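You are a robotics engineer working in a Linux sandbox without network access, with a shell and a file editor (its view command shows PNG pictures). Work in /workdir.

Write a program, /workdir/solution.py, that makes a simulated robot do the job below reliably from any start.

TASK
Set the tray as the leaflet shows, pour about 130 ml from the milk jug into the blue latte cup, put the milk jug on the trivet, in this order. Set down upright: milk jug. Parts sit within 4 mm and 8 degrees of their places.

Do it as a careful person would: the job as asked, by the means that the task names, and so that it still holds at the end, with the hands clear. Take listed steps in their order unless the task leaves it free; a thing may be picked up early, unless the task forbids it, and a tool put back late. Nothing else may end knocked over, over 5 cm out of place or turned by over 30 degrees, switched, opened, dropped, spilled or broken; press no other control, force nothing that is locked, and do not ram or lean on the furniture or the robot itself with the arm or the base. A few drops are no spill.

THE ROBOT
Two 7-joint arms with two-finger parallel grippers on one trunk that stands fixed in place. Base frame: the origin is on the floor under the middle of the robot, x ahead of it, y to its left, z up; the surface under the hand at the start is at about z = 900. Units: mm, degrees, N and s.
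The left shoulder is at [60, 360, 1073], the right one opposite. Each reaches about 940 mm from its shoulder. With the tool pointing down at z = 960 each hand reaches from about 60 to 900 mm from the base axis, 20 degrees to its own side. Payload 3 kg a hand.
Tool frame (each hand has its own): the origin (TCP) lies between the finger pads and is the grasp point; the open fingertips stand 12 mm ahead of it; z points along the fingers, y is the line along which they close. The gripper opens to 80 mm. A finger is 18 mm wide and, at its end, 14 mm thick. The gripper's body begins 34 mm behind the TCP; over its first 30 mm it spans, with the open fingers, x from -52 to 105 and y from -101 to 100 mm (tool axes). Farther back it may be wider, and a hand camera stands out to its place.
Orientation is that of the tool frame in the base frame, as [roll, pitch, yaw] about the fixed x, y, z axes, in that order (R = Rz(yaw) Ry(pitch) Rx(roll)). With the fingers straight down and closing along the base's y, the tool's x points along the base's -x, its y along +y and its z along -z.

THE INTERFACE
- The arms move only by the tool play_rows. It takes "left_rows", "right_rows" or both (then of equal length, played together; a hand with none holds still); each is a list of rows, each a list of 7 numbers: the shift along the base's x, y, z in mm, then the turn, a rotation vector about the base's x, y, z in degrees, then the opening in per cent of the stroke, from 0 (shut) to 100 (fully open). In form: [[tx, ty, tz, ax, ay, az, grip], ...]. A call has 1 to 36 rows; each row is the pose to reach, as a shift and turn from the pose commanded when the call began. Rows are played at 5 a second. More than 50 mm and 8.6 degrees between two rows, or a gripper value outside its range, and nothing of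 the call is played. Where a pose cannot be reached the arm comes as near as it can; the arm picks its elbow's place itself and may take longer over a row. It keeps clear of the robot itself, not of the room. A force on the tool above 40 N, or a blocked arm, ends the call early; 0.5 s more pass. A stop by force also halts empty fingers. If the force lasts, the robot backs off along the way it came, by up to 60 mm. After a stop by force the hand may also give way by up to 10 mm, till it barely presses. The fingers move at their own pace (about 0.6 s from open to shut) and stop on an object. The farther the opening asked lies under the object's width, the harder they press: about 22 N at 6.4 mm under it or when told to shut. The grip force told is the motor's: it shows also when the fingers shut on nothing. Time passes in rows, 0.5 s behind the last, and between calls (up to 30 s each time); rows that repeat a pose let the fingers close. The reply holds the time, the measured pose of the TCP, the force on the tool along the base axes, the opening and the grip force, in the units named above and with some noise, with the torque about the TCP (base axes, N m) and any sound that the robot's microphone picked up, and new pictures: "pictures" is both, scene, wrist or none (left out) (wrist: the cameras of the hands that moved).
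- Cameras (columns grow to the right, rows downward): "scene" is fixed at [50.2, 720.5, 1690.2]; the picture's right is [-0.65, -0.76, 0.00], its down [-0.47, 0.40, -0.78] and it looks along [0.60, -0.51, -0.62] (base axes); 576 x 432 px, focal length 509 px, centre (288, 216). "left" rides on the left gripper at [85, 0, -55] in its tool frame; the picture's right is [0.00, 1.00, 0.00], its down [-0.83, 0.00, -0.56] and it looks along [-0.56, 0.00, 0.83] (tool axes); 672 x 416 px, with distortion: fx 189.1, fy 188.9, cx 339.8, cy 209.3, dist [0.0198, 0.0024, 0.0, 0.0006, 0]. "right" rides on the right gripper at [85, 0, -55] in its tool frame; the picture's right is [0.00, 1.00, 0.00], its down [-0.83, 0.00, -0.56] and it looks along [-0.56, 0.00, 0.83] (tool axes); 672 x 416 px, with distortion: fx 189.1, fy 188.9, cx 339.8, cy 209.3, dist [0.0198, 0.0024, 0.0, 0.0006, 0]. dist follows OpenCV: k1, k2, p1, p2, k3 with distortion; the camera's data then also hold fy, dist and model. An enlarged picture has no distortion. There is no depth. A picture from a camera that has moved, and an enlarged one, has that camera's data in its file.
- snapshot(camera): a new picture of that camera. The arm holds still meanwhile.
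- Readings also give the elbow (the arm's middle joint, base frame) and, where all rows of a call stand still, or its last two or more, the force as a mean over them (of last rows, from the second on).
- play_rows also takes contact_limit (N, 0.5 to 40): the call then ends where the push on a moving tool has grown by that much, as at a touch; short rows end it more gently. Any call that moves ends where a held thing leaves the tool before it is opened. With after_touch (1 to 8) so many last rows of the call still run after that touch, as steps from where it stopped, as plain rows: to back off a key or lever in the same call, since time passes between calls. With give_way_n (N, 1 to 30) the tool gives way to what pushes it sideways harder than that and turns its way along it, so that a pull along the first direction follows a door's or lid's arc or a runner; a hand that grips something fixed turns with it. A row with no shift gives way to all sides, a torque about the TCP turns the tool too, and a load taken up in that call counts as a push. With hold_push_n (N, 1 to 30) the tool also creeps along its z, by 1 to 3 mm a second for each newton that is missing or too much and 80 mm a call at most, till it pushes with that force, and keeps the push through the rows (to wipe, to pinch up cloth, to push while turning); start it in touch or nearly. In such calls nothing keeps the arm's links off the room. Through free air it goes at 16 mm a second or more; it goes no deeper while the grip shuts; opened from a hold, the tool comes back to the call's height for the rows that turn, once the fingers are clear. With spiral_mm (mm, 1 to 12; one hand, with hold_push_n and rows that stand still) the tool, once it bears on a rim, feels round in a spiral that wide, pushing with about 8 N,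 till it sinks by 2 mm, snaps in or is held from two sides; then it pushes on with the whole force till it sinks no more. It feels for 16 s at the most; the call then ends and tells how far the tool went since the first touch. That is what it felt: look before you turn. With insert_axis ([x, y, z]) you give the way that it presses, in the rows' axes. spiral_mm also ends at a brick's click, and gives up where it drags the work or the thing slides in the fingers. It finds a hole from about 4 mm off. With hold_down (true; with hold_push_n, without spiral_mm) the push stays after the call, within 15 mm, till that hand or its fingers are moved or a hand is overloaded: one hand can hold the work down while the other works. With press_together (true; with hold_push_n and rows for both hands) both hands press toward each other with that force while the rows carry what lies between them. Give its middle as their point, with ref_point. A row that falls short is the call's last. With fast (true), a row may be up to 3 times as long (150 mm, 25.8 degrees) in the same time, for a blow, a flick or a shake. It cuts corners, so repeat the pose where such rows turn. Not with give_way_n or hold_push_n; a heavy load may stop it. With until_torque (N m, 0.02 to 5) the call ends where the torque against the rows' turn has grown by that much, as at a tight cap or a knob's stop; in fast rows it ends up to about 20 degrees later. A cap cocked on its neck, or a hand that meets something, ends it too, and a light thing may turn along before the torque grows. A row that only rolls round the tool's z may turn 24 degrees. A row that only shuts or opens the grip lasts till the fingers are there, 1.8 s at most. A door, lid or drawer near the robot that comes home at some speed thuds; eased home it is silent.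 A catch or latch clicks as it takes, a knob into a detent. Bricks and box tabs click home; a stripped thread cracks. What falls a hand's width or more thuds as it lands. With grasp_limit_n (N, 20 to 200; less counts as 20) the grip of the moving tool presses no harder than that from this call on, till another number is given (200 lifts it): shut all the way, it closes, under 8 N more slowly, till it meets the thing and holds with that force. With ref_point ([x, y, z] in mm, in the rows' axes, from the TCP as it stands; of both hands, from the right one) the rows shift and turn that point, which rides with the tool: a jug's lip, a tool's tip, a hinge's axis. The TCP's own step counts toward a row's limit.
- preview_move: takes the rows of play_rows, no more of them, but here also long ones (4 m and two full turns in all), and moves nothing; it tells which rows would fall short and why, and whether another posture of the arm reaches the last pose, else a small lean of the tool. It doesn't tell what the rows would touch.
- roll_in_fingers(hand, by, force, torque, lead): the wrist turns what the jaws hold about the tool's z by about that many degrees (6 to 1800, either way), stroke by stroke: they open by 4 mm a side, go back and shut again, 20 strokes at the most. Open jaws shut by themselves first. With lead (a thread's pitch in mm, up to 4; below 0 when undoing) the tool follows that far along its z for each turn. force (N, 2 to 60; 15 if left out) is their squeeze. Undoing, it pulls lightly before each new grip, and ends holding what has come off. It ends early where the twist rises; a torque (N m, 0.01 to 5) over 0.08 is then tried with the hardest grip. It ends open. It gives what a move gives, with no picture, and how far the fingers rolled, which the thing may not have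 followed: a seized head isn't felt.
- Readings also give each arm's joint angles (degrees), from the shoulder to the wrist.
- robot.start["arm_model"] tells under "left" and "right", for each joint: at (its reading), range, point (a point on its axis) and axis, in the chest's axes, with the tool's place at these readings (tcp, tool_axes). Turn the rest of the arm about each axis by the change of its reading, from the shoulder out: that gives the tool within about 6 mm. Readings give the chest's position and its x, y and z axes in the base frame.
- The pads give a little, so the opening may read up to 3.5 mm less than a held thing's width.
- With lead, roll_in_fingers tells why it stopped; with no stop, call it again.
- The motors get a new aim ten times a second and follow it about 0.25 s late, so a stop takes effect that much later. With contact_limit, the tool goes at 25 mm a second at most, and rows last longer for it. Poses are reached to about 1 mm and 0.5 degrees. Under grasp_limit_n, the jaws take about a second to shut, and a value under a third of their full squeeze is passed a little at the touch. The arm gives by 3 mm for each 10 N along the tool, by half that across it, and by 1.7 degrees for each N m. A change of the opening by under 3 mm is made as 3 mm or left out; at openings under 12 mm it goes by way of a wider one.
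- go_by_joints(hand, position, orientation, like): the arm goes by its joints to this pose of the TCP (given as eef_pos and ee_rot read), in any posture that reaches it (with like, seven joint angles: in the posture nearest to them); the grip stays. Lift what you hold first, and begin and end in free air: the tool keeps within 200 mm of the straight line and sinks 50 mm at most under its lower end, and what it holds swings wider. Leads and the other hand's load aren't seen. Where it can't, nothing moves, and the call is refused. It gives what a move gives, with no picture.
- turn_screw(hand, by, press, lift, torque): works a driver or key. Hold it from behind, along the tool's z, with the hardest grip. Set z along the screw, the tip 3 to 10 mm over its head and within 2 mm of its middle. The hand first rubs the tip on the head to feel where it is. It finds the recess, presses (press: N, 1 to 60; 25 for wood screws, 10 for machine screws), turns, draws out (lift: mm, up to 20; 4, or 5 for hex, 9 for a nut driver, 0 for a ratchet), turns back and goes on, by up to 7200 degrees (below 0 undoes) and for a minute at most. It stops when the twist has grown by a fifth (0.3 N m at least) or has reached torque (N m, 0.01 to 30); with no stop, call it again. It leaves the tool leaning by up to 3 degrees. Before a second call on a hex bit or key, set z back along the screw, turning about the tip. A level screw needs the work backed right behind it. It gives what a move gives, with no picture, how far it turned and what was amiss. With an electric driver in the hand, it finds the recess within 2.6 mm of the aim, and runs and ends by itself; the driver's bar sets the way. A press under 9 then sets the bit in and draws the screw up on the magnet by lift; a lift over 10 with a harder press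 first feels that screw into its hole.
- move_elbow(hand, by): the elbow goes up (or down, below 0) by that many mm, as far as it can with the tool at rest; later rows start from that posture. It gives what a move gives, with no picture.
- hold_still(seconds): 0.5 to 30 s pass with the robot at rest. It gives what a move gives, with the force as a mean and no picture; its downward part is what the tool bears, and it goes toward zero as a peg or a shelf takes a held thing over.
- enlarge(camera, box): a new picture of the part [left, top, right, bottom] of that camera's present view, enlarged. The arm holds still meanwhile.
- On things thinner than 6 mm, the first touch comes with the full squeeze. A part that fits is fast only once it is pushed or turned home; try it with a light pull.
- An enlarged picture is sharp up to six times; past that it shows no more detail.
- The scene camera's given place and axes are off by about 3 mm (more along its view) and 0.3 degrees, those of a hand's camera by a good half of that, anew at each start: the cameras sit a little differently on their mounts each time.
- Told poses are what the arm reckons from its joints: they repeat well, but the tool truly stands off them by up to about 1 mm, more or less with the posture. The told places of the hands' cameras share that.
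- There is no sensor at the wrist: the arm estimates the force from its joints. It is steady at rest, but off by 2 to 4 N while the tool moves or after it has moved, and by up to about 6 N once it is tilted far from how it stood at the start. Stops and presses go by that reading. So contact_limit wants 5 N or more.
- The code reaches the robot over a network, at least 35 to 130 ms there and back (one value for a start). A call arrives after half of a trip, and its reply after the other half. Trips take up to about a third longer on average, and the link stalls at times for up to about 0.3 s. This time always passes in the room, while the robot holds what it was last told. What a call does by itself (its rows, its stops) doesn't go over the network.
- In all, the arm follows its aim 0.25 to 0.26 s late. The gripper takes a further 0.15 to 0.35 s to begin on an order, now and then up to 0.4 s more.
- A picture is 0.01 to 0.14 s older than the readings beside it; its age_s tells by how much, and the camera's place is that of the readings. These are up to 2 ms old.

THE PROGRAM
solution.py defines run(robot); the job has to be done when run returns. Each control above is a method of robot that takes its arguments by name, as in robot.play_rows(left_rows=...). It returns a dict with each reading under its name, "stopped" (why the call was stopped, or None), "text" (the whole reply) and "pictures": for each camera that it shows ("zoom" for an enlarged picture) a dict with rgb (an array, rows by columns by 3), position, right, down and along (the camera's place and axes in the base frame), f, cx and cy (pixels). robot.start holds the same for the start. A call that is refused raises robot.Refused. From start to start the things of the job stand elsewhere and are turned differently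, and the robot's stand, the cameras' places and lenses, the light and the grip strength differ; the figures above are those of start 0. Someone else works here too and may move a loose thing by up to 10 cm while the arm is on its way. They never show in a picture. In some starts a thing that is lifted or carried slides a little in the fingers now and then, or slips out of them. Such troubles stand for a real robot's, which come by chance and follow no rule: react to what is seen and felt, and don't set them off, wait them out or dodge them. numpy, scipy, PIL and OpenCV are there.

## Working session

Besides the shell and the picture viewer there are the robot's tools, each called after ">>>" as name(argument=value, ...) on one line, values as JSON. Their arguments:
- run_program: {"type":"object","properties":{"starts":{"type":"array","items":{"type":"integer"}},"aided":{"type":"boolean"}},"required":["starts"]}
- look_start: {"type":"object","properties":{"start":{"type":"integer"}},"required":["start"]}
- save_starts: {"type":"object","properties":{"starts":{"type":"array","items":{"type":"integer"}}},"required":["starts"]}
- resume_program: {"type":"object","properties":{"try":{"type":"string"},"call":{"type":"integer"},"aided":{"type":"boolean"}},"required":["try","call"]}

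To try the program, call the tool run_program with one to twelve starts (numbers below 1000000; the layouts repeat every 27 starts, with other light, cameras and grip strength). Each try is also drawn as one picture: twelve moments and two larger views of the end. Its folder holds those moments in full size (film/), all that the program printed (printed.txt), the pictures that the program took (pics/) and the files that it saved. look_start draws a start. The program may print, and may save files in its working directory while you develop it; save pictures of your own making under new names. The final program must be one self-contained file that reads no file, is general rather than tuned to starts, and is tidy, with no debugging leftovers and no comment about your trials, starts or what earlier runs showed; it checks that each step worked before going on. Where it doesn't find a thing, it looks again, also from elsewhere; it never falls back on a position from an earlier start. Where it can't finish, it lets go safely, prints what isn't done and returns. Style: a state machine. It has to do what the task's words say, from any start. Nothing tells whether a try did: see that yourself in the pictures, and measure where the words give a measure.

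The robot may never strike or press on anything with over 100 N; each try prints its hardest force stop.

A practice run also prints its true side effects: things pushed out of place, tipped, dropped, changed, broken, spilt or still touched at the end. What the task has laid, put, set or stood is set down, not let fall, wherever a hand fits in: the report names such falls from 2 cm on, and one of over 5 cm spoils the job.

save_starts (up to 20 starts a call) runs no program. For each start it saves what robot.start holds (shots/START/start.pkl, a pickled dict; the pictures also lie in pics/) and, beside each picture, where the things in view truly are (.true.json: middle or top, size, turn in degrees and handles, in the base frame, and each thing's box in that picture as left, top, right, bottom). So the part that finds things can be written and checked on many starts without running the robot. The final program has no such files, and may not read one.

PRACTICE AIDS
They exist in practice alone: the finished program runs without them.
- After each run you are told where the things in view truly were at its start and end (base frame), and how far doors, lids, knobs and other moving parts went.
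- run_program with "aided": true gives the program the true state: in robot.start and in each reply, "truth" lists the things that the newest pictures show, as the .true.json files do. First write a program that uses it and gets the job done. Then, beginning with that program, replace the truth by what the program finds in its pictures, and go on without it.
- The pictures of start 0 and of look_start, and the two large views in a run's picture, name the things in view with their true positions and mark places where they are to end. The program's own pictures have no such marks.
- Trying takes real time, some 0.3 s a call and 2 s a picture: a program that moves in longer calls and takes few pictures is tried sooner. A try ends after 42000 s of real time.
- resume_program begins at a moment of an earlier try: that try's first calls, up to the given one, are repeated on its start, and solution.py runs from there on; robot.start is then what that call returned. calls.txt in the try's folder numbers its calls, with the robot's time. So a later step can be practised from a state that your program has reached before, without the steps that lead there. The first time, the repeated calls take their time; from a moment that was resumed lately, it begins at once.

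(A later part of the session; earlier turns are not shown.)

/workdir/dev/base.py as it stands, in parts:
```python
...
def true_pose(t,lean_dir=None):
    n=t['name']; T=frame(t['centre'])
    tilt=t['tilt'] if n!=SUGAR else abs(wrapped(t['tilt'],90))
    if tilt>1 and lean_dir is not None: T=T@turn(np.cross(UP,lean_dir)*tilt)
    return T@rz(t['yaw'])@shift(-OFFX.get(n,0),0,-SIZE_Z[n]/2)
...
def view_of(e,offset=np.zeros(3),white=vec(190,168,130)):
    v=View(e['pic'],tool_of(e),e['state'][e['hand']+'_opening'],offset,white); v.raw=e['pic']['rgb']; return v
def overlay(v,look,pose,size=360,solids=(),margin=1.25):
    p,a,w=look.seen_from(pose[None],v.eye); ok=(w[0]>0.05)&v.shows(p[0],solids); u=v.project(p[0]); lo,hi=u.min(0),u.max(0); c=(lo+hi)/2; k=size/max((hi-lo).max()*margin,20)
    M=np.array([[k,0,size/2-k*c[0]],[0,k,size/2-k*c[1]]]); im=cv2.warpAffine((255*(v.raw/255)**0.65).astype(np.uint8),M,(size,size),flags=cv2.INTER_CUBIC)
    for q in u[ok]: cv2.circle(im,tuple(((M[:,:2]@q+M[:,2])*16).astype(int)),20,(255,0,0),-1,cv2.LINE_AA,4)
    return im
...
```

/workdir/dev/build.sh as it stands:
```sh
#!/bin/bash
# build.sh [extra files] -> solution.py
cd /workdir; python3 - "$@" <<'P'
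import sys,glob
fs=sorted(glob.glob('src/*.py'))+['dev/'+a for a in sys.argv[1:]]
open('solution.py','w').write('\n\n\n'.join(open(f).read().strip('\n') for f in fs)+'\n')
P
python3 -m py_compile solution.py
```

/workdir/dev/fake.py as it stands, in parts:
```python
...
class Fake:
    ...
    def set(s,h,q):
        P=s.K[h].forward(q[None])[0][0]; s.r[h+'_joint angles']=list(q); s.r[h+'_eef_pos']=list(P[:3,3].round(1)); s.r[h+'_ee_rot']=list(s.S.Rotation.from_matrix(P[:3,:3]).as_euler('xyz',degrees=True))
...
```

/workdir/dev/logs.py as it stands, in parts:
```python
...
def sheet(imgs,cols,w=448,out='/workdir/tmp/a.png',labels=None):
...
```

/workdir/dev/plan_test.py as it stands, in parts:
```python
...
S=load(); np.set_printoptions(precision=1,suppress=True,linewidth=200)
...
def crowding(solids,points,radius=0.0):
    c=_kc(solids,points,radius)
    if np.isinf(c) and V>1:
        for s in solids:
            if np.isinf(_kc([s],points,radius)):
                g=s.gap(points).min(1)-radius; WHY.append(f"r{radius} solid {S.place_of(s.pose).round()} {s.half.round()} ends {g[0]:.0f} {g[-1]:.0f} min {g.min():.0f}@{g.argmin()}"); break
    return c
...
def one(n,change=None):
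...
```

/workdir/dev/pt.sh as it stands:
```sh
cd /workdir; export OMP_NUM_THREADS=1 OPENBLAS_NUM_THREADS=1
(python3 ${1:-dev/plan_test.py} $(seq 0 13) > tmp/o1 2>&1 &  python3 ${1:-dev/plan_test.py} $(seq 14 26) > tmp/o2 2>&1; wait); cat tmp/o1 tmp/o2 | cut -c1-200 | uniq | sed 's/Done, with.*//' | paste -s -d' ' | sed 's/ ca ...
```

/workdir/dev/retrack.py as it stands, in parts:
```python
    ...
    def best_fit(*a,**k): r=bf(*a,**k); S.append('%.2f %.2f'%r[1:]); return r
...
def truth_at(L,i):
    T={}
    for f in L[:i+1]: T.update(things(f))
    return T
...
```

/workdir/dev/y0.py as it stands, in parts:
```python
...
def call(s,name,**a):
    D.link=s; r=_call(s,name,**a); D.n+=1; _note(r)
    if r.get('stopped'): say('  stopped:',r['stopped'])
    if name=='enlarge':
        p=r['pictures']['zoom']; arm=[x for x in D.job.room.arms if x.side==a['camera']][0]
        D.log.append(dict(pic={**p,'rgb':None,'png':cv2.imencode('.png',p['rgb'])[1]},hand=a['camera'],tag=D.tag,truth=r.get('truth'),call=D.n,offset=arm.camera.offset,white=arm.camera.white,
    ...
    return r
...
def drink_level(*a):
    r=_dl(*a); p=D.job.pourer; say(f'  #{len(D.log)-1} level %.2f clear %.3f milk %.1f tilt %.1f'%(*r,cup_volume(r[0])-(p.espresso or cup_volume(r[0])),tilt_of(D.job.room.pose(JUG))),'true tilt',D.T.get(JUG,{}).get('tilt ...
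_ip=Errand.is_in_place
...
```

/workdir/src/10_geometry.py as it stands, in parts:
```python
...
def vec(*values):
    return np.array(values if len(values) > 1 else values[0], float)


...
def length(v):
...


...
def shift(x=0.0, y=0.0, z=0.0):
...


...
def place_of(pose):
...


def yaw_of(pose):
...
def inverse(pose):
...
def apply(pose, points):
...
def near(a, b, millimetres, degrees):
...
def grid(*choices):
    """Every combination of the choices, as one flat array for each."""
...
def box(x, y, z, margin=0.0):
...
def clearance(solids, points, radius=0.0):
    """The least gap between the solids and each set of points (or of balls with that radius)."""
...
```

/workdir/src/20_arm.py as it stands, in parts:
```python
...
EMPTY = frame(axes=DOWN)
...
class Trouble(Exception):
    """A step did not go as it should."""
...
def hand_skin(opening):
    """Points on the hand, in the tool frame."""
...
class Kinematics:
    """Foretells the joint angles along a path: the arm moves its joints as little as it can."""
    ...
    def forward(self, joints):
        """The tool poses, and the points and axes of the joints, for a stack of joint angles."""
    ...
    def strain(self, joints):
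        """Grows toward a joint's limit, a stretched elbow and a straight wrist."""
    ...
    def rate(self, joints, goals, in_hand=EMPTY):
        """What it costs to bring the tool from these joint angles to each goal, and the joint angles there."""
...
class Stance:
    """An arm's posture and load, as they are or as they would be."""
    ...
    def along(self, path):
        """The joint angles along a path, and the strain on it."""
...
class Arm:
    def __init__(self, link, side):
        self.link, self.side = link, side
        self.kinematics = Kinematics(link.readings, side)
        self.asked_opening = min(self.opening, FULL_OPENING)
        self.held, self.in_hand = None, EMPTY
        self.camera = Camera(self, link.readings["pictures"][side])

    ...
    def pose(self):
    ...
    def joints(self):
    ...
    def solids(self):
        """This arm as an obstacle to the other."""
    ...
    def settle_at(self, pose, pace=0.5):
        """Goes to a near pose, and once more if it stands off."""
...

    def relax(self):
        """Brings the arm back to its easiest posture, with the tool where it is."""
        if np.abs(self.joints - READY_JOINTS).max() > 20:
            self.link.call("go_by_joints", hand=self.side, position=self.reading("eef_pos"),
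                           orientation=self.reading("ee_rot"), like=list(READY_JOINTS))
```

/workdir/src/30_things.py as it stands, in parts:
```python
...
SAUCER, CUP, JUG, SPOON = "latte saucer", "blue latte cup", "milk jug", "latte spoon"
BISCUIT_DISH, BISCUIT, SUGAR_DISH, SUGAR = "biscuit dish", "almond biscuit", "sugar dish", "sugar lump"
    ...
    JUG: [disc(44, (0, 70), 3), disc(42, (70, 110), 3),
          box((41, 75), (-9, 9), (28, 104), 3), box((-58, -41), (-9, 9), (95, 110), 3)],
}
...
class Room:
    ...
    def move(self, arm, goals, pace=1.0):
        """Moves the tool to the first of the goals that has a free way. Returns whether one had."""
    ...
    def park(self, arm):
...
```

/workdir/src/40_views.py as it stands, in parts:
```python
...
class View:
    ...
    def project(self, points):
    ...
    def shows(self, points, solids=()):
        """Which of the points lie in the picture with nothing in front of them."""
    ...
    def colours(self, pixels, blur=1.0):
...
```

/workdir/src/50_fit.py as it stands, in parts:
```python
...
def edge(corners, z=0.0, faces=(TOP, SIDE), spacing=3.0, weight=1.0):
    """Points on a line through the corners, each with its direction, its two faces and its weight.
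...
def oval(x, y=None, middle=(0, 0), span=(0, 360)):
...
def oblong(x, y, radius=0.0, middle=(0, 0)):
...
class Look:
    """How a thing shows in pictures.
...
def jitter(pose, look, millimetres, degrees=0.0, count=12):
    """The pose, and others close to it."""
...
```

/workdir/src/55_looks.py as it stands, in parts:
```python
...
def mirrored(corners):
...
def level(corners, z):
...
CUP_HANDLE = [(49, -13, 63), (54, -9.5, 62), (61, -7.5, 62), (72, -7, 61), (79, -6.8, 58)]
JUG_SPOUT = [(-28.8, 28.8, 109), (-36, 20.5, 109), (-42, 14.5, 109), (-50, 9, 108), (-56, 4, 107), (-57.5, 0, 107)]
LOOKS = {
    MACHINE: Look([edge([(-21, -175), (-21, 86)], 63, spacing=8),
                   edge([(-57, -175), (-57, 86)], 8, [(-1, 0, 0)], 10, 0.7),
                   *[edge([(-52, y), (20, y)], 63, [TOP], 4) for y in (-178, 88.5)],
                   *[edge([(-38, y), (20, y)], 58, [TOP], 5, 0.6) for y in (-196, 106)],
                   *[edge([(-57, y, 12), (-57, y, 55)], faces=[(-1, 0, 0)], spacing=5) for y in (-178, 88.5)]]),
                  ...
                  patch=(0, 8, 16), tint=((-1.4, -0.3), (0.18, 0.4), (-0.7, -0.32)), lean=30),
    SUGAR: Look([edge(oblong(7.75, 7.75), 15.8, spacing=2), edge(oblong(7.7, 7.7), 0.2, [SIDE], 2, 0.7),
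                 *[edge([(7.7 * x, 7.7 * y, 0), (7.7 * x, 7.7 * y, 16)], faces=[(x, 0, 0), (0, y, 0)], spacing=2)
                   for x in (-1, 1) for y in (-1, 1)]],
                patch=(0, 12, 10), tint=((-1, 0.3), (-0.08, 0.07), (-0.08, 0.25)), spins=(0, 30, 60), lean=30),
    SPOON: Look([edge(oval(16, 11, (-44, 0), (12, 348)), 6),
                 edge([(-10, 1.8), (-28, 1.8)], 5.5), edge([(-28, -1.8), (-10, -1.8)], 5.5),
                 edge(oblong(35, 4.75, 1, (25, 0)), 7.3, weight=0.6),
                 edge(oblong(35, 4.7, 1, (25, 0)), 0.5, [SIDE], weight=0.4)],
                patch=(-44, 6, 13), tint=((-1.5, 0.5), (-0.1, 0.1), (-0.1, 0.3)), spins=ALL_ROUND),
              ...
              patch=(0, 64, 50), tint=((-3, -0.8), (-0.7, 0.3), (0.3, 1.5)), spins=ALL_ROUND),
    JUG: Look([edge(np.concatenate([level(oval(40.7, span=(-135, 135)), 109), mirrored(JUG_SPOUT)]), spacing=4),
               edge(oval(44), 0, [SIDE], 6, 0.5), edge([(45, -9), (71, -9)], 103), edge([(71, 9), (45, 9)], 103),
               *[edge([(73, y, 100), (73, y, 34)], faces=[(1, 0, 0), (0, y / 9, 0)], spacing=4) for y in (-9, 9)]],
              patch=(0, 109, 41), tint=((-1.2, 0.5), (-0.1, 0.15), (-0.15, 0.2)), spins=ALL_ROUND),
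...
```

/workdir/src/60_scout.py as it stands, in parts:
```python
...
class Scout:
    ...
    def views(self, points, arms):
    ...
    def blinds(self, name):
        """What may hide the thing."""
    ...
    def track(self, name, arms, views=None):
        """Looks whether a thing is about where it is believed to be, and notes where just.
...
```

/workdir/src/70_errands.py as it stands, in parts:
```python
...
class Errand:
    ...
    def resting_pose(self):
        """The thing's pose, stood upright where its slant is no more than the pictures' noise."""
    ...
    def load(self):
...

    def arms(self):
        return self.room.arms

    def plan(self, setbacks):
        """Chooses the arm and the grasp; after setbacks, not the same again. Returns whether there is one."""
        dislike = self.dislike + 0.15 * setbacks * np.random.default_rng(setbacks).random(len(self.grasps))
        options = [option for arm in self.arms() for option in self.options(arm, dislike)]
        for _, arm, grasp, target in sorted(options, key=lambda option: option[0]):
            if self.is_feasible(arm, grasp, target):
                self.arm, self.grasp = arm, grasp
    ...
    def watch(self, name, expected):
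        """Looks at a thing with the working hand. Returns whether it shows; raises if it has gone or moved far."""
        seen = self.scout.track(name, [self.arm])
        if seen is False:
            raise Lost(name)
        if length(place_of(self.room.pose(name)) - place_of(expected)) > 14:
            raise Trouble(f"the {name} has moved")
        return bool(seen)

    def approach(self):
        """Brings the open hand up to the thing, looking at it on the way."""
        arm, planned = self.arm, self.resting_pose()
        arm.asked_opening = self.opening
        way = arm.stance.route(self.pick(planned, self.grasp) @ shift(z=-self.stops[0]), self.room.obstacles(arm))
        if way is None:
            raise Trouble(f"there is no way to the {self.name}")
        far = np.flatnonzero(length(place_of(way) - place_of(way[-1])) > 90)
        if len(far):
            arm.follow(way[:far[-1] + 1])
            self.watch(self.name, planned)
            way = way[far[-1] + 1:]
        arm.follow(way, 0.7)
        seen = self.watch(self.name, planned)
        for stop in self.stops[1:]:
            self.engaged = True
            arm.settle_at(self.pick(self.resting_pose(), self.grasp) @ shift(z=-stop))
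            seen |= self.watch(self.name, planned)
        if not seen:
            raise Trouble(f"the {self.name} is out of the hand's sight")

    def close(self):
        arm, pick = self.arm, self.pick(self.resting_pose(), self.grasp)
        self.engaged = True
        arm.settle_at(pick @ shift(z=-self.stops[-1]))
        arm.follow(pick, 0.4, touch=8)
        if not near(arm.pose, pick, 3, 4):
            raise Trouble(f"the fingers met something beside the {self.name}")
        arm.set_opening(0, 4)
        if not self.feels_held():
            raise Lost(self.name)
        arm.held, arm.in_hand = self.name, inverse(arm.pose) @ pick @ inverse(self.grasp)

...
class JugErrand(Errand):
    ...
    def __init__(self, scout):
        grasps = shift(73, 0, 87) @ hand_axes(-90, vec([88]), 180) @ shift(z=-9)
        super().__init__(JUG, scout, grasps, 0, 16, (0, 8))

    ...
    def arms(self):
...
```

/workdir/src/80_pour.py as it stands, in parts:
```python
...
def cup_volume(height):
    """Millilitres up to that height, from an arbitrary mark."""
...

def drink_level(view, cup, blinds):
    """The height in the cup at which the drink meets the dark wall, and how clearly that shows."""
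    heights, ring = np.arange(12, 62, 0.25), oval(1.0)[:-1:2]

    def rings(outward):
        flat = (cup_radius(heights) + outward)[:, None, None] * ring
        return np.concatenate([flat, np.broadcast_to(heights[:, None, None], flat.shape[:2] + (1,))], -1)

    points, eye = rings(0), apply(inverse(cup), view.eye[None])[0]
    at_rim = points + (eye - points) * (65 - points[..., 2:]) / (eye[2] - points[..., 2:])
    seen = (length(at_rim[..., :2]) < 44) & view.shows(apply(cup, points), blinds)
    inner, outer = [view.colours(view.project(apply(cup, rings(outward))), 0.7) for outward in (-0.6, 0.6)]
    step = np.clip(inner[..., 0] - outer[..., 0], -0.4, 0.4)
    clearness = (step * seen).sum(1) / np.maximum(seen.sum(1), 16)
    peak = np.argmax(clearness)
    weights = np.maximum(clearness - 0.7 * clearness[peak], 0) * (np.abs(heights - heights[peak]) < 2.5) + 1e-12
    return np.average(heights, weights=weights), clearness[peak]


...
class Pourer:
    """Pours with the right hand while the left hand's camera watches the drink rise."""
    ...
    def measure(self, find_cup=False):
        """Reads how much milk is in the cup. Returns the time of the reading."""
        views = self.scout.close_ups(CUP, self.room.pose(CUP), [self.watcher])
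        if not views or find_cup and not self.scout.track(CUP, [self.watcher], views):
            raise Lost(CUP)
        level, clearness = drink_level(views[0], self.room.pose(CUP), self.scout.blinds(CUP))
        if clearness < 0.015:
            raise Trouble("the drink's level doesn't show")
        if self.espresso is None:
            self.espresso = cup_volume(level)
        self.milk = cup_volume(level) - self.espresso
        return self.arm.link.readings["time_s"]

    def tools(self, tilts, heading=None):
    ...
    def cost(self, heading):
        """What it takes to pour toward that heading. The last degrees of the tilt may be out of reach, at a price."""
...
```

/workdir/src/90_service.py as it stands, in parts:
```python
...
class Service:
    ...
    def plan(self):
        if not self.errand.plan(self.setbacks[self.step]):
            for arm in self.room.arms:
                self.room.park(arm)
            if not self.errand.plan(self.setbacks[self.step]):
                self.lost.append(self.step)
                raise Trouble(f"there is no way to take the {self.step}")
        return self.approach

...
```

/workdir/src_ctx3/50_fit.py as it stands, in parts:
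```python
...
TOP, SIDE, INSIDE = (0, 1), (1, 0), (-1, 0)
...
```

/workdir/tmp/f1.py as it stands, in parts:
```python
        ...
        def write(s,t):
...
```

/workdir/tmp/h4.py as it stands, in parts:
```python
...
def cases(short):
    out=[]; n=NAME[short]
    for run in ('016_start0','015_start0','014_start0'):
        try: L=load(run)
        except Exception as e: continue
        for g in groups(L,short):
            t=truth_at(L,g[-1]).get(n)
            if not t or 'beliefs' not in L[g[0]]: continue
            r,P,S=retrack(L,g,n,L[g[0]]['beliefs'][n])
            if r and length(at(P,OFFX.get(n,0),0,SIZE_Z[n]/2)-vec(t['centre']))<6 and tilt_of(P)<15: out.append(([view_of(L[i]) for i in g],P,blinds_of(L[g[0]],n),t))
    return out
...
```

```bash
cd /workdir && export OMP_NUM_THREADS=1 OPENBLAS_NUM_THREADS=1; cat > dev/ed.py <<'E'
def sub(f,a,b,n=1):
    f='/workdir/'+f; s=open(f).read(); assert s.count(a)>=1,('missing',f,a)
    if n==1: assert s.count(a)==1,('several',f,a,s.count(a))
    open(f,'w').write(s.replace(a,b))
E
python3 - <<'E'
import sys; sys.path.insert(0,'dev')
from ed import sub
f='src/55_looks.py'
sub(f,'''Look([edge(oblong(7.75, 7.75), 15.8, spacing=2), edge(oblong(7.7, 7.7), 0.2, [SIDE], 2, 0.7),
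                 *[edge([(7.7 * x, 7.7 * y, 0), (7.7 * x, 7.7 * y, 16)]''','''Look([edge(oblong(7.83, 7.83), 15.85, spacing=2), edge(oblong(7.8, 7.8), 0.15, [SIDE], 2, 0.7),
                 *[edge([(7.8 * x, 7.8 * y, 0), (7.8 * x, 7.8 * y, 16)]''')
sub(f,'''edge(oval(16, 11, (-44, 0), (12, 348)), 6),
                 edge([(-10, 1.8), (-28, 1.8)], 5.5), edge([(-28, -1.8), (-10, -1.8)], 5.5),
                 edge(oblong(35, 4.75, 1, (25, 0)), 7.3, weight=0.6),
                 edge(oblong(35, 4.7, 1, (25, 0)), 0.5, [SIDE], weight=0.4)]''','''edge(oval(16.7, 11.2, (-44, 0), (12, 348)), 7),
                 edge([(-10, 1.85), (-28, 1.85)], 6.5), edge([(-28, -1.85), (-10, -1.85)], 6.5),
                 edge(oblong(35, 4.9, 1, (25.3, 0)), 7.8, weight=0.6),
                 edge(oblong(35, 4.9, 1, (25.3, 0)), 0.5, [SIDE], weight=0.4)]''')
sub(f,'''JUG_SPOUT = [(-28.8, 28.8, 109), (-36, 20.5, 109), (-42, 14.5, 109), (-50, 9, 108), (-56, 4, 107), (-57.5, 0, 107)]''',
'''JUG_SPOUT = [(-28.6, 28.6, 109.6), (-36, 20.5, 110), (-42, 14.5, 110), (-50, 9, 109), (-56, 4, 108.5), (-57.5, 0, 108)]''')
sub(f,'''level(oval(40.7, span=(-135, 135)), 109), mirrored(JUG_SPOUT)]), spacing=4),
               edge(oval(44), 0, [SIDE], 6, 0.5), edge([(45, -9), (71, -9)], 103), edge([(71, 9), (45, 9)], 103),
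               *[edge([(73, y, 100), (73, y, 34)]''','''level(oval(40.4, span=(-135, 135)), 109.6), mirrored(JUG_SPOUT)]), spacing=4),
               edge(oval(43), 0, [SIDE], 6, 0.5), edge([(45, -9), (72, -9)], 102.3), edge([(72, 9), (45, 9)], 102.3),
               *[edge([(74.7, y, 100), (74.7, y, 34)]''')
sub('src/70_errands.py','shift(73, 0, 87)','shift(75, 0, 87)')
sub('src/30_things.py','box((41, 75), (-9, 9), (28, 104), 3), box((-58, -41), (-9, 9), (95, 110), 3)','box((41, 77), (-9, 9), (28, 104), 4), box((-58, -35), (-12, 12), (90, 110), 5)')
E
cat > tmp/h6.py <<'E'
import sys; sys.path.insert(0,'dev')
from retrack import *
def ringscan(v,cup,zs,rs,rim=46,top=65,solids=()):
    z,r=grid(zs,rs); c=oval(1.0)[:-1:2]
    def pts(dr): return np.concatenate([(r[:,None,None]+dr)*c,np.broadcast_to(z[:,None,None],(len(z),len(c),1))],-1)
    p=pts(0); eye=apply(inverse(cup),v.eye[None])[0]
    q=p+(eye-p)*((top-p[...,2:])/(eye[2]-p[...,2:])); ok=(length(q[...,:2])<rim-2)&v.shows(apply(cup,p),solids)
    a,b=[v.colours(v.project(apply(cup,pts(d))),0.7).mean(-1) for d in(-0.5,0.5)]
    s=(np.clip(a-b,-0.15,0.15)*ok).sum(1)/np.maximum(ok.sum(1),12); k=np.argmax(s); return z[k],r[k],s[k],ok[k].mean()
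L=load('016_start0'); ims=[];lab=[]
for i in (12,13,115,171):
    e=L[i]; v=view_of(e); t=truth_at(L,i)[JUG]; P=true_pose(t)
    Q=best_fit(LOOKS[JUG],jitter(P,LOOKS[JUG],1.5),[v],2,vec(5,5,.3,.1,.1,3),drift=0,anchor=P).pose
    out=[ringscan(v,Q,np.arange(10,90,.25),[r],39.5,109.6) for r in (40,41,42,43)]; print(i,e['hand'],*np.array(out))
    z,r=out[1][:2]; ims.append(overlay(v,Look([edge(oval(r),z,[TOP],5),edge(oval(40.4),109.6,[TOP],8)]),Q,450,margin=1.3)); lab.append(i)
sheet(ims,4,450,labels=lab)
E
python3 tmp/h6.py
```

```text
12 left [43.5  40.    0.15  0.22] [42.25 41.    0.15  0.22] [41.25 42.    0.15  0.22] [40.   43.    0.14  0.21]
13 right [39.5  40.    0.05  0.26] [38.25 41.    0.05  0.26] [36.75 42.    0.05  0.26] [35.5  43.    0.05  0.25]
115 right [76.   40.    0.03  0.19] [74.25 41.    0.03  0.18] [73.   42.    0.03  0.18] [72.25 43.    0.03  0.18]
171 left [23.75 40.    0.15  0.25] [22.25 41.    0.15  0.25] [20.5  42.    0.15  0.24] [19.   43.    0.15  0.22]
```

View /workdir/tmp/a.png

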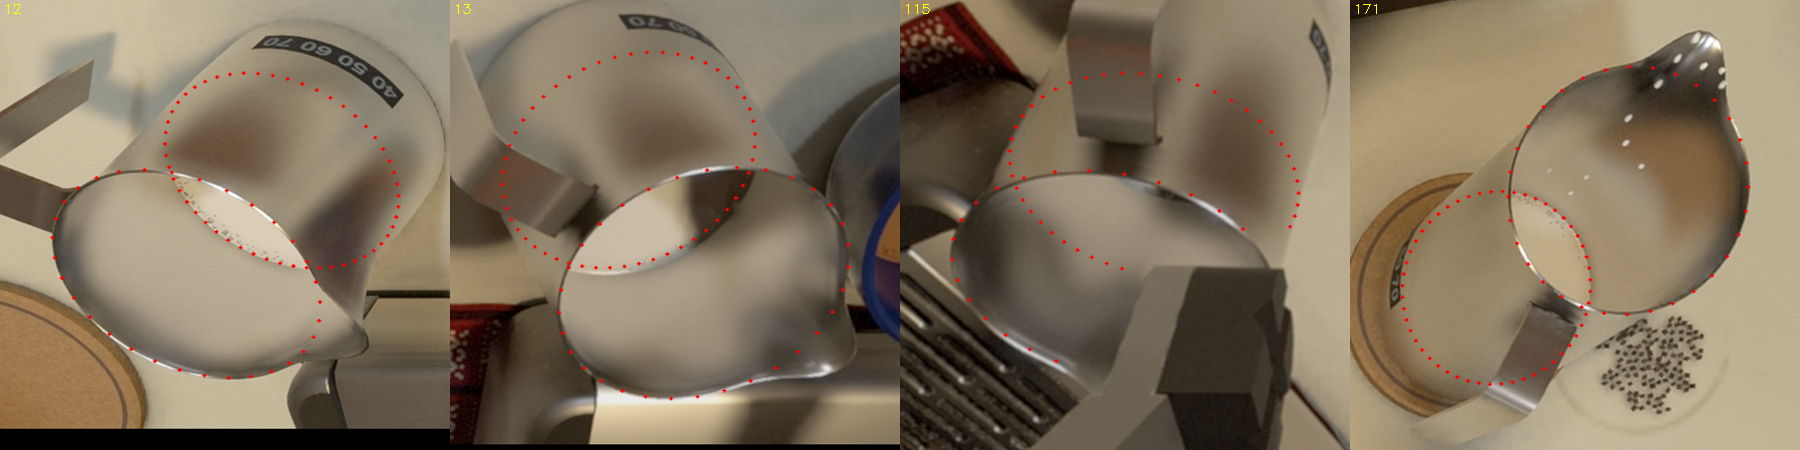

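```bash
cd /workdir && export OMP_NUM_THREADS=1 OPENBLAS_NUM_THREADS=1; cat dev/plan_test.py; cat dev/fake.py | head -60; bash dev/build.sh; python3 dev/plan_test.py 0 13 18 21 25 | cut -c1-220
```

```text
# whole state machine on a kinematic fake, vision replaced by truth
import sys,time; sys.path.insert(0,'/workdir/dev')
from fake import *
S=load(); np.set_printoptions(precision=1,suppress=True,linewidth=200)
SIZE_Z={S.TRAY:16,'crockery board':19,S.TRIVET:8,S.SAUCER:21,S.BISCUIT_DISH:22,S.SUGAR_DISH:19,S.BISCUIT:19,S.SUGAR:16,S.SPOON:8,S.CUP:65,S.JUG:110}
OFFX={S.CUP:17.5,S.JUG:9}; BOARD='crockery board'
WID={S.SAUCER:2,S.BISCUIT_DISH:56.6,S.SUGAR_DISH:46.7,S.BISCUIT:30.8,S.SUGAR:15,S.SPOON:8.9,S.CUP:4.9,S.JUG:2.9}
def true_pose(t,d=None):
    n=t['name']; T=S.frame(t['centre']); tilt=t['tilt'] if n!=S.SUGAR else abs(S.wrapped(t['tilt'],90))
    if tilt>1 and d is not None: T=T@S.turn(np.cross(S.UP,d)*tilt)
    return T@S.rz(t['yaw'])@S.shift(-OFFX.get(n,0),0,-SIZE_Z[n]/2)
def truth(T):
    B=true_pose(T[BOARD]) if BOARD in T else true_pose(T[S.SPOON])@S.shift(41,82,0); P={}
    for n in S.SHAPES:
        l=S.apply(S.inverse(B),S.vec(T[n]['centre'])[None])[0]; k=int(abs(l[1])-120>abs(l[0])-155); P[n]=true_pose(T[n],B[:3,k]*np.sign(l[k]))
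    j=T[S.JUG]['centre']; pb=T.get('power button',{'centre':(j[0]+137,j[1]+188)})['centre']
    return P,S.shift(pb[0],pb[1],900)
WHY=[]; _kc=S.crowding
def crowding(solids,points,radius=0.0):
    c=_kc(solids,points,radius)
    if np.isinf(c) and V>1:
        for s in solids:
            if np.isinf(_kc([s],points,radius)):
                g=s.gap(points).min(1)-radius; WHY.append(f"r{radius} solid {S.place_of(s.pose).round()} {s.half.round()} ends {g[0]:.0f} {g[-1]:.0f} min {g.min():.0f}@{g.argmin()}"); break
    return c
S.crowding=crowding
class F2(Fake):
    def play_rows(s,**k):
        r=super().play_rows(**k); s.calls+=1
        for h in('left','right'):
            if h+'_rows' in k and k[h+'_rows'][-1][6]==0:
                e=s.job.errand; s.r[h+'_opening']=17.9 if isinstance(e,S.JugTurning) else WID[e.name]
        return dict(s.r)
    def go_by_joints(s,hand,position,orientation,like):
        P=S.frame(position,S.Rotation.from_euler('xyz',orientation,degrees=True).as_matrix()); s.relaxed+=1
        H,_=s.K[hand].track(S.vec(like),np.array([[P]*4])); s.set(hand,H[0,-1]); return dict(s.r)
def one(n,change=None):
    r=F2(S,n); r.calls=r.relaxed=0; P,M=truth(r.T); out=[]
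    if change: change(P)
    S.Camera.view=lambda s,p:None; S.Camera.calibrate=lambda s,a,c:None
    def spot(s,name,*a):
        if name not in s.room.poses: s.room.note(name,P[name])
        return True
    S.Scout.spot=spot; S.Scout.track=lambda s,*a:True
    def sm(s,g): s.room.machine=M; return True
    S.Scout.spot_machine=sm
    def measure(s,find_cup=False):
        s.milk=max(s.milk,8.5*(s.tilt-55)+(10 if find_cup and s.milk else 0)); return r.r['time_s']
    S.Pourer.measure=measure
    job=r.job=S.Service(r); ap=job.approach
    def approach():
        e=job.errand; t=S.tilt_of(e.pick(e.resting_pose(),e.grasp)@S.EMPTY); out.append(f"{e.arm.side[0]}{t:.0f}"); return ap()
    job.approach=approach
    post=S.Scout.post
    def p2(s,arm,eye,pts):
        ok=post(s,arm,eye,pts); d=S.length(S.place_of(arm.pose@arm.camera.mount)-eye)
        if not ok or d>(100 if V else 170): out.append(f"[{arm.side[0]} post {ok} {d:.0f}]")
        return ok
    S.Scout.post=p2
    t0=time.time(); print(n,end=' ')
    try: job.run()
    finally: S.Scout.post=post
    print('   ',*out,'hd',job.pourer.heading,'strain %.1f'%r.worst,'calls',r.calls,'relax',r.relaxed,'t %.0f'%r.r['time_s'],'cpu %.0f'%(time.time()-t0),flush=True)
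    return job
V=0
if __name__=='__main__':
    for n in sys.argv[1:]: one(int(n))
# kinematic stand-in for the robot, to test planning offline
import pickle,json,glob,sys,time,importlib.util,numpy as np
def load():
    sp=importlib.util.spec_from_file_location('sol','/workdir/solution.py'); m=importlib.util.module_from_spec(sp); sp.loader.exec_module(m); return m
class Fake:
    class Refused(Exception): pass
    def __init__(s,S,n):
        s.S=S; s.start=pickle.load(open(f'/workdir/shots/{n}/start.pkl','rb')); s.T={}
        for f in glob.glob(f'/workdir/shots/{n}/pics/*.true.json'):
            for t in json.load(open(f))['things']: s.T[t['name']]=t
        s.start['truth']=list(s.T.values()); s.r={k:v for k,v in s.start.items() if k not in('truth','pictures')}; s.r['stopped']=None
        s.K={h:S.Kinematics(s.start,h) for h in('left','right')}; s.worst=0
    def set(s,h,q):
        P=s.K[h].forward(q[None])[0][0]; s.r[h+'_joint angles']=list(q); s.r[h+'_eef_pos']=list(P[:3,3].round(1)); s.r[h+'_ee_rot']=list(s.S.Rotation.from_matrix(P[:3,:3]).as_euler('xyz',degrees=True))
    def play_rows(s,**k):
        S=s.S
        for h in('left','right'):
            if h+'_rows' not in k: continue
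            rows=np.array(k[h+'_rows']); q=np.array(s.r[h+'_joint angles']); P=s.K[h].forward(q[None])[0][0]
            d=np.diff(np.vstack([np.zeros(6),rows[:,:6]]),axis=0); assert len(rows)<=36 and S.length(d[:,:3]).max()<=50,(len(rows),S.length(d[:,:3]).max())
            path=S.frame(P[:3,3]+rows[:,:3],(S.turn(rows[:,3:6])@P)[:,:3,:3]); assert S.length(S.turn_between(np.concatenate([[P],path[:-1]]),path)).max()<=8.6
            H,st=s.K[h].track(q,path[None]); s.set(h,H[0,-1]); s.r[h+'_opening']=rows[-1,6]*.8; s.r['time_s']+=len(rows)*.2+.5; s.worst=max(s.worst,st[0])
        return dict(s.r)
    def snapshot(s,camera): return dict(s.r,pictures={camera:None})
    def enlarge(s,camera,box): return dict(s.r,pictures={'zoom':None})
    def hold_still(s,seconds): return dict(s.r)
0 Done, with 124 ml of milk.
    r26 r0 r4 r0 r0 r0 r26 r0 r88 hd -15.0 strain 0.0 calls 152 relax 5 t 259 cpu 11
13 Done, with 124 ml of milk.
    r17 r9 r0 r0 l0 r0 l26 r0 r88 hd 5.0 strain inf calls 154 relax 8 t 264 cpu 11
18 Done, with 124 ml of milk.
    r26 r0 r0 l0 r0 l0 l37 r0 r88 hd 15.0 strain inf calls 155 relax 8 t 271 cpu 11
21 Done, with 124 ml of milk.
    l26 r0 r2 r44 r0 r0 l26 r0 r88 hd 5.0 strain inf calls 155 relax 7 t 261 cpu 11
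25 Done, with 124 ml of milk.
    r26 r19 r0 r0 r0 l0 l26 r0 r88 hd 5.0 strain inf calls 152 relax 6 t 260 cpu 11
```

```bash
cd /workdir && export OMP_NUM_THREADS=1 OPENBLAS_NUM_THREADS=1; cat > tmp/p1.py <<'E'
import sys; sys.path.insert(0,'dev')
from plan_test import *
cu=S.Pourer.come_up
def come_up(s):
    arm=s.arm; cup=s.room.pose(S.CUP); print('\n cup',S.place_of(cup).round(),'jug',S.place_of(s.room.pose(S.JUG)).round(),'q',arm.joints.round(),'tray yaw %.0f'%S.yaw_of(s.room.poses[S.TRAY]))
    if len(sys.argv)<8:
      for h in np.arange(-40.,30,10):
        tilts=np.arange(0,73,4); path=s.tools(tilts,h); cost,j=arm.kinematics.rate(arm.joints,path[:1],arm.in_hand); st=S.Stance(arm.kinematics,j[0],path[0],arm.opening,S.JUG,arm.in_hand); H=st.along(path)[0]
        sol=s.room.solids([S.JUG,S.CUP])
        print('  ',h,'%.1f'%s.cost(h),'rate %.1f'%cost[0],'clear %.0f'%S.clearance(sol,S.apply(path,st.skin)).min(),'crowd %.1f'%st.crowding(path,H,sol),H[0].round(),H[15].round(),H[-1].round())
    cu(s)
S.Pourer.come_up=come_up
for n in sys.argv[1:]: one(int(n))
print(S.Kinematics(Fake(S,0).start,'right').limits)
E
python3 tmp/p1.py 0 13 18 | cut -c1-200
```

```text
0 
 cup [598. 152. 919.] jug [769.  -5. 920.] q [-12.  42.  32.  96.  81.  66.  47.] tray yaw -93
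   -40.0 inf rate inf clear -2 crowd inf [  6.  22.  52. 123. 162.  42.  -5.] [ -7.  30.  63. 110. 183.  34.  31.] [-12.  33.  68. 109. 180.  32.  42.]
   -30.0 inf rate 0.3 clear 14 crowd 0.1 [ -1.  18.  54. 128. 144.  46.  10.] [-10.  28.  65. 112. 163.  30.  50.] [-16.  32.  70. 110. 160.  27.  60.]
   -20.0 0.4 rate 0.1 clear 14 crowd 0.0 [ -7.  14.  54. 132. 126.  53.  22.] [-11.  22.  63. 115. 141.  34.  73.] [-15.  25.  66. 113. 136.  31.  87.]
   -10.0 0.5 rate 0.1 clear 14 crowd 0.0 [-10.  13.  51. 133. 110.  62.  31.] [-10.  18.  57. 119. 123.  43.  90.] [-12.  20.  57. 115. 118.  42. 105.]
   0.0 4.4 rate 0.1 clear 14 crowd 0.0 [-13.  16.  47. 131.  94.  70.  36.] [-10.  17.  51. 119. 108.  53. 100.] [-10.  19.  51. 115. 105.  52. 115.]
   10.0 4.6 rate 0.0 clear 14 crowd 0.0 [-14.  20.  43. 125.  80.  78.  41.] [ -9.  19.  46. 116.  95.  63. 106.] [ -8.  22.  46. 112.  92.  62. 121.]
   20.0 4.8 rate 0.0 clear 14 crowd 0.0 [-13.  26.  39. 117.  67.  87.  45.] [ -8.  23.  41. 111.  84.  72. 111.] [ -6.  26.  41. 106.  82.  72. 126.]
Done, with 124 ml of milk.
    r26 r0 r4 r0 r0 r0 r26 r0 r88 hd -15.0 strain 0.0 calls 152 relax 5 t 259 cpu 12
13 
 cup [542. 276. 919.] jug [719. 144. 920.] q [-15.  58.  60.  94.  70.  38.  46.] tray yaw -88
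   -40.0 inf rate inf clear 14 crowd 0.1 [ 12.  47.  61. 104. 177.  37. -38.] [  3.  61.  76.  97. 193.  42.  -8.] [ -1.  64.  80.  97. 192.  41.  -1.]
   -30.0 inf rate inf clear 14 crowd 0.0 [  4.  47.  67. 108. 160.  30. -27.] [ -1.  62.  78.  97. 185.  30.  -4.] [ -4.  66.  82.  95. 186.  27.   2.]
   -20.0 inf rate 0.6 clear 14 crowd 0.0 [ -5.  51.  74. 112. 139.  24. -14.] [ -3.  62.  79.  95. 172.  18.   7.] [ -4.  67.  83.  91. 174.  14.  12.]
   -10.0 inf rate 0.5 clear 14 crowd 0.0 [-12.  55.  80. 117. 112.  21.   7.] [ -5.  64.  84.  94. 147.   7.  28.] [ -5.  70.  88.  88. 148.   1.  34.]
   0.0 inf rate 0.1 clear 14 crowd 0.0 [-18.  51.  79. 121.  87.  30.  30.] [ -9.  61.  86. 102. 102.   8.  76.] [ -9.  62.  87. 100.  91.   8.  99.]
   10.0 4.4 rate 0.0 clear 14 crowd 0.0 [-20.  46.  73. 121.  71.  44.  43.] [-10.  45.  74. 106.  86.  30. 102.] [ -8.  45.  72. 102.  82.  32. 118.]
   20.0 4.8 rate 0.0 clear 14 crowd 0.0 [-20.  46.  68. 116.  58.  58.  51.] [ -9.  42.  67. 105.  75.  45. 112.] [ -6.  43.  64.  99.  73.  47. 128.]
Done, with 124 ml of milk.
    r17 r9 r0 r0 l0 r0 l26 r0 r88 hd 5.0 strain inf calls 154 relax 8 t 264 cpu 12
18 
 cup [536. 310. 919.] jug [717. 133. 920.] q [-20.  63.  68.  97.  62.  33.  49.] tray yaw -88
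   -40.0 inf rate inf clear 7 crowd 0.4 [ 16.  55.  64.  97. 179.  35. -46.] [  8.  69.  79.  90. 192.  43. -17.] [  5.  73.  84.  90. 191.  42.  -9.]
   -30.0 inf rate inf clear 14 crowd 0.0 [  8.  56.  69. 101. 164.  27. -37.] [  4.  70.  81.  90. 187.  30. -14.] [  2.  74.  85.  89. 188.  28.  -9.]
   -20.0 inf rate inf clear 14 crowd 0.0 [ -0.  61.  77. 104. 144.  18. -26.] [  2.  69.  81.  88. 179.  17.  -6.] [  1.  73.  84.  85. 182.  13.  -2.]
   -10.0 inf rate inf clear 14 crowd 0.0 [ -7.  72.  87. 108. 113.   6.  -7.] [  1.  71.  85.  85. 159.   4.  11.] [  2.  75.  87.  79. 162.  -2.  15.]
   0.0 inf rate 0.7 clear 14 crowd 0.0 [-14.  65.  84. 117.  77.  17.  32.] [  0.  85. 101.  88. 106. -13.  50.] [  7.  95. 114.  77. 106. -25.  47.]
   10.0 4.8 rate 0.1 clear 14 crowd 0.0 [-17.  57.  78. 118.  63.  34.  47.] [ -6.  54.  78. 102.  79.  22. 103.] [ -4.  52.  74.  98.  76.  25. 120.]
   20.0 inf rate 0.0 clear 14 crowd 0.0 [-18.  55.  72. 113.  51.  50.  56.] [ -6.  49.  70. 100.  69.  38. 114.] [ -2.  49.  67.  95.  67.  41. 130.]
Done, with 124 ml of milk.
    r26 r0 r0 l0 r0 l0 l37 r0 r88 hd 15.0 strain inf calls 155 relax 8 t 271 cpu 12
[[-164.  -99. -164.    6. -164.  -33. -209.]
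 [ 164.   99.  164.  174.  164.  179.  119.]]
```

```bash
cd /workdir && export OMP_NUM_THREADS=1 OPENBLAS_NUM_THREADS=1; cat > tmp/p2.py <<'E'
import sys; sys.path.insert(0,'dev')
from plan_test import *
def swivel(K,q,P,dz):
    z0=K.forward(q[None])[1][0,3,2]
    for _ in range(400):
        pose,pts,ax=K.forward(q[None]); J=np.concatenate([np.cross(ax,S.place_of(pose)[:,None]-pts)/300,ax],2)[0]
        n=np.linalg.svd(J.T)[2][-1]; d=K.forward((q+n*.5)[None])[1][0,3,2]-pts[0,3,2]
        if (pts[0,3,2]-z0-dz)*np.sign(dz)>=0 or abs(d)<0.05: break
        q=K.track(q+n*np.sign(d*dz)*1.0,P[None,None])[0][0,0]
    return q
class Stop(Exception): pass
def come_up(s):
    arm=s.arm; K=arm.kinematics; print()
    for h in (-10,0,10):
        tilts=np.arange(0,73,4); path=s.tools(tilts,h); cost,j=K.rate(arm.joints,path[:1],arm.in_hand)
        for dz in (0,60,120,200):
            q=swivel(K,j[0],path[0],dz); H=K.track(q,path[None])[0][0]
            print('  ',h,dz,'elbow z %.0f'%K.forward(q[None])[1][0,3,2],H[0].round(),H[15].round(),H[-1].round(),K.strain(H).max().round(1))
    raise Stop
S.Pourer.come_up=come_up
for n in sys.argv[1:]:
    try: one(int(n))
    except Stop: pass
E
python3 tmp/p2.py 18 13 | cut -c1-200
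```

```text
18 
   -10 0 elbow z 1165 [ -7.  72.  87. 108. 113.   6.  -7.] [  1.  71.  85.  85. 159.   4.  11.] [  2.  75.  87.  79. 162.  -2.  15.] inf
   -10 60 elbow z 1226 [ -6.  58.  79. 111. 113.  18.   4.] [  2.  66.  82.  86. 151.   6.  24.] [  2.  71.  86.  81. 152.  -0.  29.] inf
   -10 120 elbow z 1286 [ -0.  42.  67. 113. 117.  31.  14.] [  3.  56.  76.  90. 141.  11.  44.] [  2.  63.  82.  85. 138.   5.  52.] inf
   -10 200 elbow z 1343 [ 46.  20.  12. 117. 128.  54.  30.] [ 42.  25.  19.  99. 139.  35.  87.] [ 39.  26.  20.  96. 134.  35. 102.] 0.3
   0 0 elbow z 1200 [-14.  65.  84. 117.  77.  17.  32.] [  0.  85. 101.  88. 106. -13.  50.] [  7.  95. 114.  77. 106. -25.  47.] inf
   0 60 elbow z 1261 [-10.  50.  75. 116.  90.  30.  29.] [ -2.  60.  83.  96. 103.   8.  76.] [-2. 61. 84. 94. 92.  8. 99.] inf
   0 120 elbow z 1321 [  4.  30.  54. 117. 103.  48.  32.] [  6.  38.  61.  99. 113.  27.  88.] [  6.  40.  61.  96. 107.  26. 104.] 0.6
   0 200 elbow z 1343 [ 40.  20.  13. 118. 113.  63.  36.] [ 39.  23.  18. 102. 123.  44.  98.] [ 37.  25.  19.  99. 119.  44. 114.] 1.0
   10 0 elbow z 1230 [-17.  57.  78. 118.  63.  34.  47.] [ -6.  54.  78. 102.  79.  22. 103.] [ -4.  52.  74.  98.  76.  25. 120.] inf
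   10 60 elbow z 1292 [ -9.  40.  64. 116.  79.  49.  41.] [ -0.  42.  65. 101.  91.  33. 102.] [  1.  42.  63.  97.  87.  34. 119.] inf
   10 120 elbow z 1337 [ 35.  22.  12. 116.  99.  73.  41.] [ 37.  24.  16. 102. 110.  55. 106.] [ 36.  26.  15.  98. 108.  55. 121.] inf
   10 200 elbow z 1337 [ 35.  22.  12. 116.  99.  73.  41.] [ 37.  24.  16. 102. 110.  55. 106.] [ 36.  26.  15.  98. 108.  55. 121.] inf
13 
   -10 0 elbow z 1243 [-12.  55.  80. 117. 112.  21.   7.] [ -5.  64.  84.  94. 147.   7.  28.] [ -5.  70.  88.  88. 148.   1.  34.] inf
   -10 60 elbow z 1305 [ -6.  38.  69. 119. 116.  35.  16.] [ -4.  52.  77.  97. 138.  14.  50.] [ -5.  59.  82.  93. 134.   7.  59.] inf
   -10 120 elbow z 1353 [ 39.  17.  17. 122. 125.  56.  30.] [ 35.  21.  23. 105. 137.  38.  87.] [ 33.  22.  24. 103. 133.  37. 102.] 0.3
   -10 200 elbow z 1353 [ 39.  17.  17. 122. 125.  56.  30.] [ 35.  21.  23. 105. 137.  38.  87.] [ 33.  22.  24. 103. 133.  37. 102.] 0.3
   0 0 elbow z 1261 [-18.  51.  79. 121.  87.  30.  30.] [ -9.  61.  86. 102. 102.   8.  76.] [ -9.  62.  87. 100.  91.   8.  99.] inf
   0 60 elbow z 1322 [ -8.  32.  63. 122.  99.  47.  31.] [ -4.  40.  69. 105. 110.  26.  86.] [ -4.  42.  70. 102. 104.  25. 103.] 0.5
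   0 120 elbow z 1352 [ 32.  17.  18. 123. 110.  65.  36.] [ 32.  20.  22. 108. 122.  47.  98.] [ 30.  21.  22. 104. 118.  47. 113.] 0.9
   0 200 elbow z 1352 [ 32.  17.  18. 123. 110.  65.  36.] [ 32.  20.  22. 108. 122.  47.  98.] [ 30.  21.  22. 104. 118.  47. 113.] 0.9
   10 0 elbow z 1274 [-20.  46.  73. 121.  71.  44.  43.] [-10.  45.  74. 106.  86.  30. 102.] [ -8.  45.  72. 102.  82.  32. 118.] inf
   10 60 elbow z 1334 [  1.  25.  46. 120.  89.  65.  40.] [  5.  28.  49. 107. 101.  47. 103.] [  6.  30.  49. 102.  97.  47. 118.] inf
   10 120 elbow z 1346 [ 28.  19.  15. 120.  97.  75.  40.] [ 31.  20.  19. 108. 109.  57. 106.] [ 30.  23.  19. 103. 106.  57. 121.] inf
   10 200 elbow z 1346 [ 28.  19.  15. 120.  97.  75.  40.] [ 31.  20.  19. 108. 109.  57. 106.] [ 30.  23.  19. 103. 106.  57. 121.] inf
```

```bash
cd /workdir && export OMP_NUM_THREADS=1 OPENBLAS_NUM_THREADS=1; python3 - <<'E'
import sys; sys.path.insert(0,'dev')
from ed import sub
sub('src/20_arm.py','''    def relax(self):
''','''    def raise_elbow(self):
        self.link.call("move_elbow", hand=self.side, by=250)

    def relax(self):
''')
f='src/70_errands.py'
sub(f,'''    def arms(self):
        return self.room.arms[1:]
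''','''    def arms(self):
        return self.room.arms[1:]

    def approach(self):
        """A high elbow leaves the wrist the most room to roll."""
        super().approach()
        self.arm.raise_elbow()
        self.watch(JUG, self.room.pose(JUG))
''')
sub(f,'''        arm, pick = self.arm, self.pick(self.resting_pose(), self.grasp)
        self.engaged = True
        arm.settle_at(pick @ shift(z=-self.stops[-1]))
''','''        arm, pick = self.arm, self.free_pick()
        self.engaged = True
        arm.settle_at(pick @ shift(z=-self.stops[-1]))
''')
sub(f,'''            self.engaged = True
            arm.settle_at(self.pick(self.resting_pose(), self.grasp) @ shift(z=-stop))
''','''            pick, self.engaged = self.free_pick(), True
            arm.settle_at(pick @ shift(z=-stop))
''')
sub(f,'''    def approach(self):
        """Brings the open hand''','''    def free_pick(self):
        """The pick by the newest look at the thing, provided that the hand still fits in there."""
        pick = self.pick(self.resting_pose(), self.grasp)
        if clearance(self.room.solids(self.load())[1:], apply(pick, hand_skin(self.opening))) < -2:
            raise Trouble(f"the {self.name} leaves no room for that grasp")
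        return pick

    def approach(self):
        """Brings the open hand''')
sub(f,'''        if length(place_of(self.room.pose(name)) - place_of(expected)) > 14:
''','''        if not near(self.room.pose(name), expected, 14, 180 if name == SUGAR else 20):
''')
f='src/80_pour.py'
sub(f,'''def drink_level(view, cup, blinds):
    """The height in the cup at which the drink meets the dark wall, and how clearly that shows."""
    heights, ring = np.arange(12, 62, 0.25), oval(1.0)[:-1:2]
''','''def drink_level(view, cup, blinds, lowest):
    """The height in the cup at which the drink meets the dark wall, and how clearly that shows."""
    heights, ring = np.arange(lowest, 62, 0.25), oval(1.0)[:-1:2]
''')
sub(f,'''        level, clearness = drink_level(views[0], self.room.pose(CUP), self.scout.blinds(CUP))
''','''        lowest = 12 if self.espresso is None else self.espresso - 1.5
        level, clearness = drink_level(views[0], self.room.pose(CUP), self.scout.blinds(CUP), lowest)
''')
sub(f,'''            self.espresso = cup_volume(level)
        self.milk = cup_volume(level) - self.espresso
''','''            self.espresso = level
        self.milk = cup_volume(level) - cup_volume(self.espresso)
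''')
sub('dev/y0.py','''cup_volume(r[0])-(p.espresso or cup_volume(r[0]))''','''cup_volume(r[0])-cup_volume(p.espresso or r[0])''')
sub('src/20_arm.py','''        self.held, self.in_hand = None, EMPTY
        self.camera''','''        self.held, self.in_hand, self.home = None, EMPTY, self.pose
        self.camera''')
sub('src/90_service.py','''        for arm in self.room.arms:
            self.room.park(arm)

    def report''','''        for arm in self.room.arms:
            self.room.park(arm)
        for arm in self.room.arms:
            self.room.move(arm, [arm.home])

    def report''')
sub('dev/plan_test.py','''def one(n,change=None):''','''    def move_elbow(s,hand,by):
        K=s.K[hand]; q=np.array(s.r[hand+'_joint angles']); P=K.forward(q[None])[0][0]
        for _ in range(200):
            pose,pts,ax=K.forward(q[None]); J=np.concatenate([np.cross(ax,S.place_of(pose)[:,None]-pts)/300,ax],2)[0]
            n=np.linalg.svd(J.T)[2][-1]; d=K.forward((q+n*.5)[None])[1][0,3,2]-pts[0,3,2]
            if abs(d)<0.1: break
            q=K.track(q+n*np.sign(d),P[None,None])[0][0,0]
        s.set(hand,q); return dict(s.r)
def one(n,change=None):''')
E
bash dev/build.sh; bash dev/pt.sh
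```

```text
0 r26 r0 r4 r0 r0 r0 r26 r0 r88 hd -20.0 strain 0.3
1 r26 r0 r0 l0 l0 l0 l26 l0 r88 hd -10.0 strain 0.3
2 r26 r0 r12 l0 l0 r0 r37 r0 r88 hd -5.0 strain 0.3
3 r26 r10 r9 r30 l0 l0 r26 r0 r88 hd -5.0 strain 0.1
4 r26 r0 r0 r0 l0 l0 r26 r0 r88 hd -10.0 strain 0.7
5 l26 r12 r12 r31 l0 l0 l26 l0 r88 hd -15.0 strain 0.4
6 r26 l0 r0 r28 r0 r0 r37 r0 r88 hd -15.0 strain 0.2
7 r26 r0 r6 r0 r0 r0 r26 r0 r88 hd -20.0 strain 0.3
8 r26 r0 r0 r0 r15 r0 l26 l0 r88 hd -15.0 strain 0.2
9 r26 r0 r0 r0 r0 r0 r26 r0 r88 hd -15.0 strain 0.2
10 r26 r4 r0 r36 l0 r0 l26 l0 r88 hd -15.0 strain 0.2
11 r26 r0 r1 r9 r0 l0 r37 r0 r88 hd -10.0 strain 0.2
12 r26 r0 r0 r0 r0 r0 l16 l0 r88 hd -15.0 strain 0.4
13 r17 r9 r0 r0 l0 r0 l26 r0 r88 hd -10.0 strain 0.4
14 r26 r12 r12 r5 l0 l0 l26 l0 r88 hd -10.0 strain 0.5
15 r26 r22 r12 r0 r0 r0 r26 r0 r88 hd -15.0 strain 0.2
16 l26 r8 l12 l0 l12 r0 l26 l0 r88 hd -15.0 strain 0.9
17 r26 r0 l6 r0 r0 l0 l26 l0 r88 hd -15.0 strain 0.5
18 r26 r0 r0 l0 r0 l0 l37 r0 r88 hd -10.0 strain 0.3
19 r26 r0 r0 l0 r16 l0 r37 r0 r88 hd -10.0 strain 0.2
20 r26 r0 r6 r0 r0 l0 l26 l0 r88 hd -15.0 strain 0.1
21 l26 r0 r2 r44 r0 r0 l26 r0 r88 hd -10.0 strain 0.5
22 r26 l0 r0 r0 l0 l0 r37 r0 r88 hd -10.0 strain 0.3
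23 r26 r0 r0 r0 r0 l0 l26 l0 r88 hd -15.0 strain 0.2
24 r26 r0 r0 r0 l0 l0 r26 r0 r88 hd -10.0 strain 0.6
25 r26 r19 r0 r0 r0 l0 l26 r0 r88 hd -10.0 strain 0.4
26 r26 r0 r0 l40 l0 l0 l37 l0 r88 hd -15.0 strain 0.3
```

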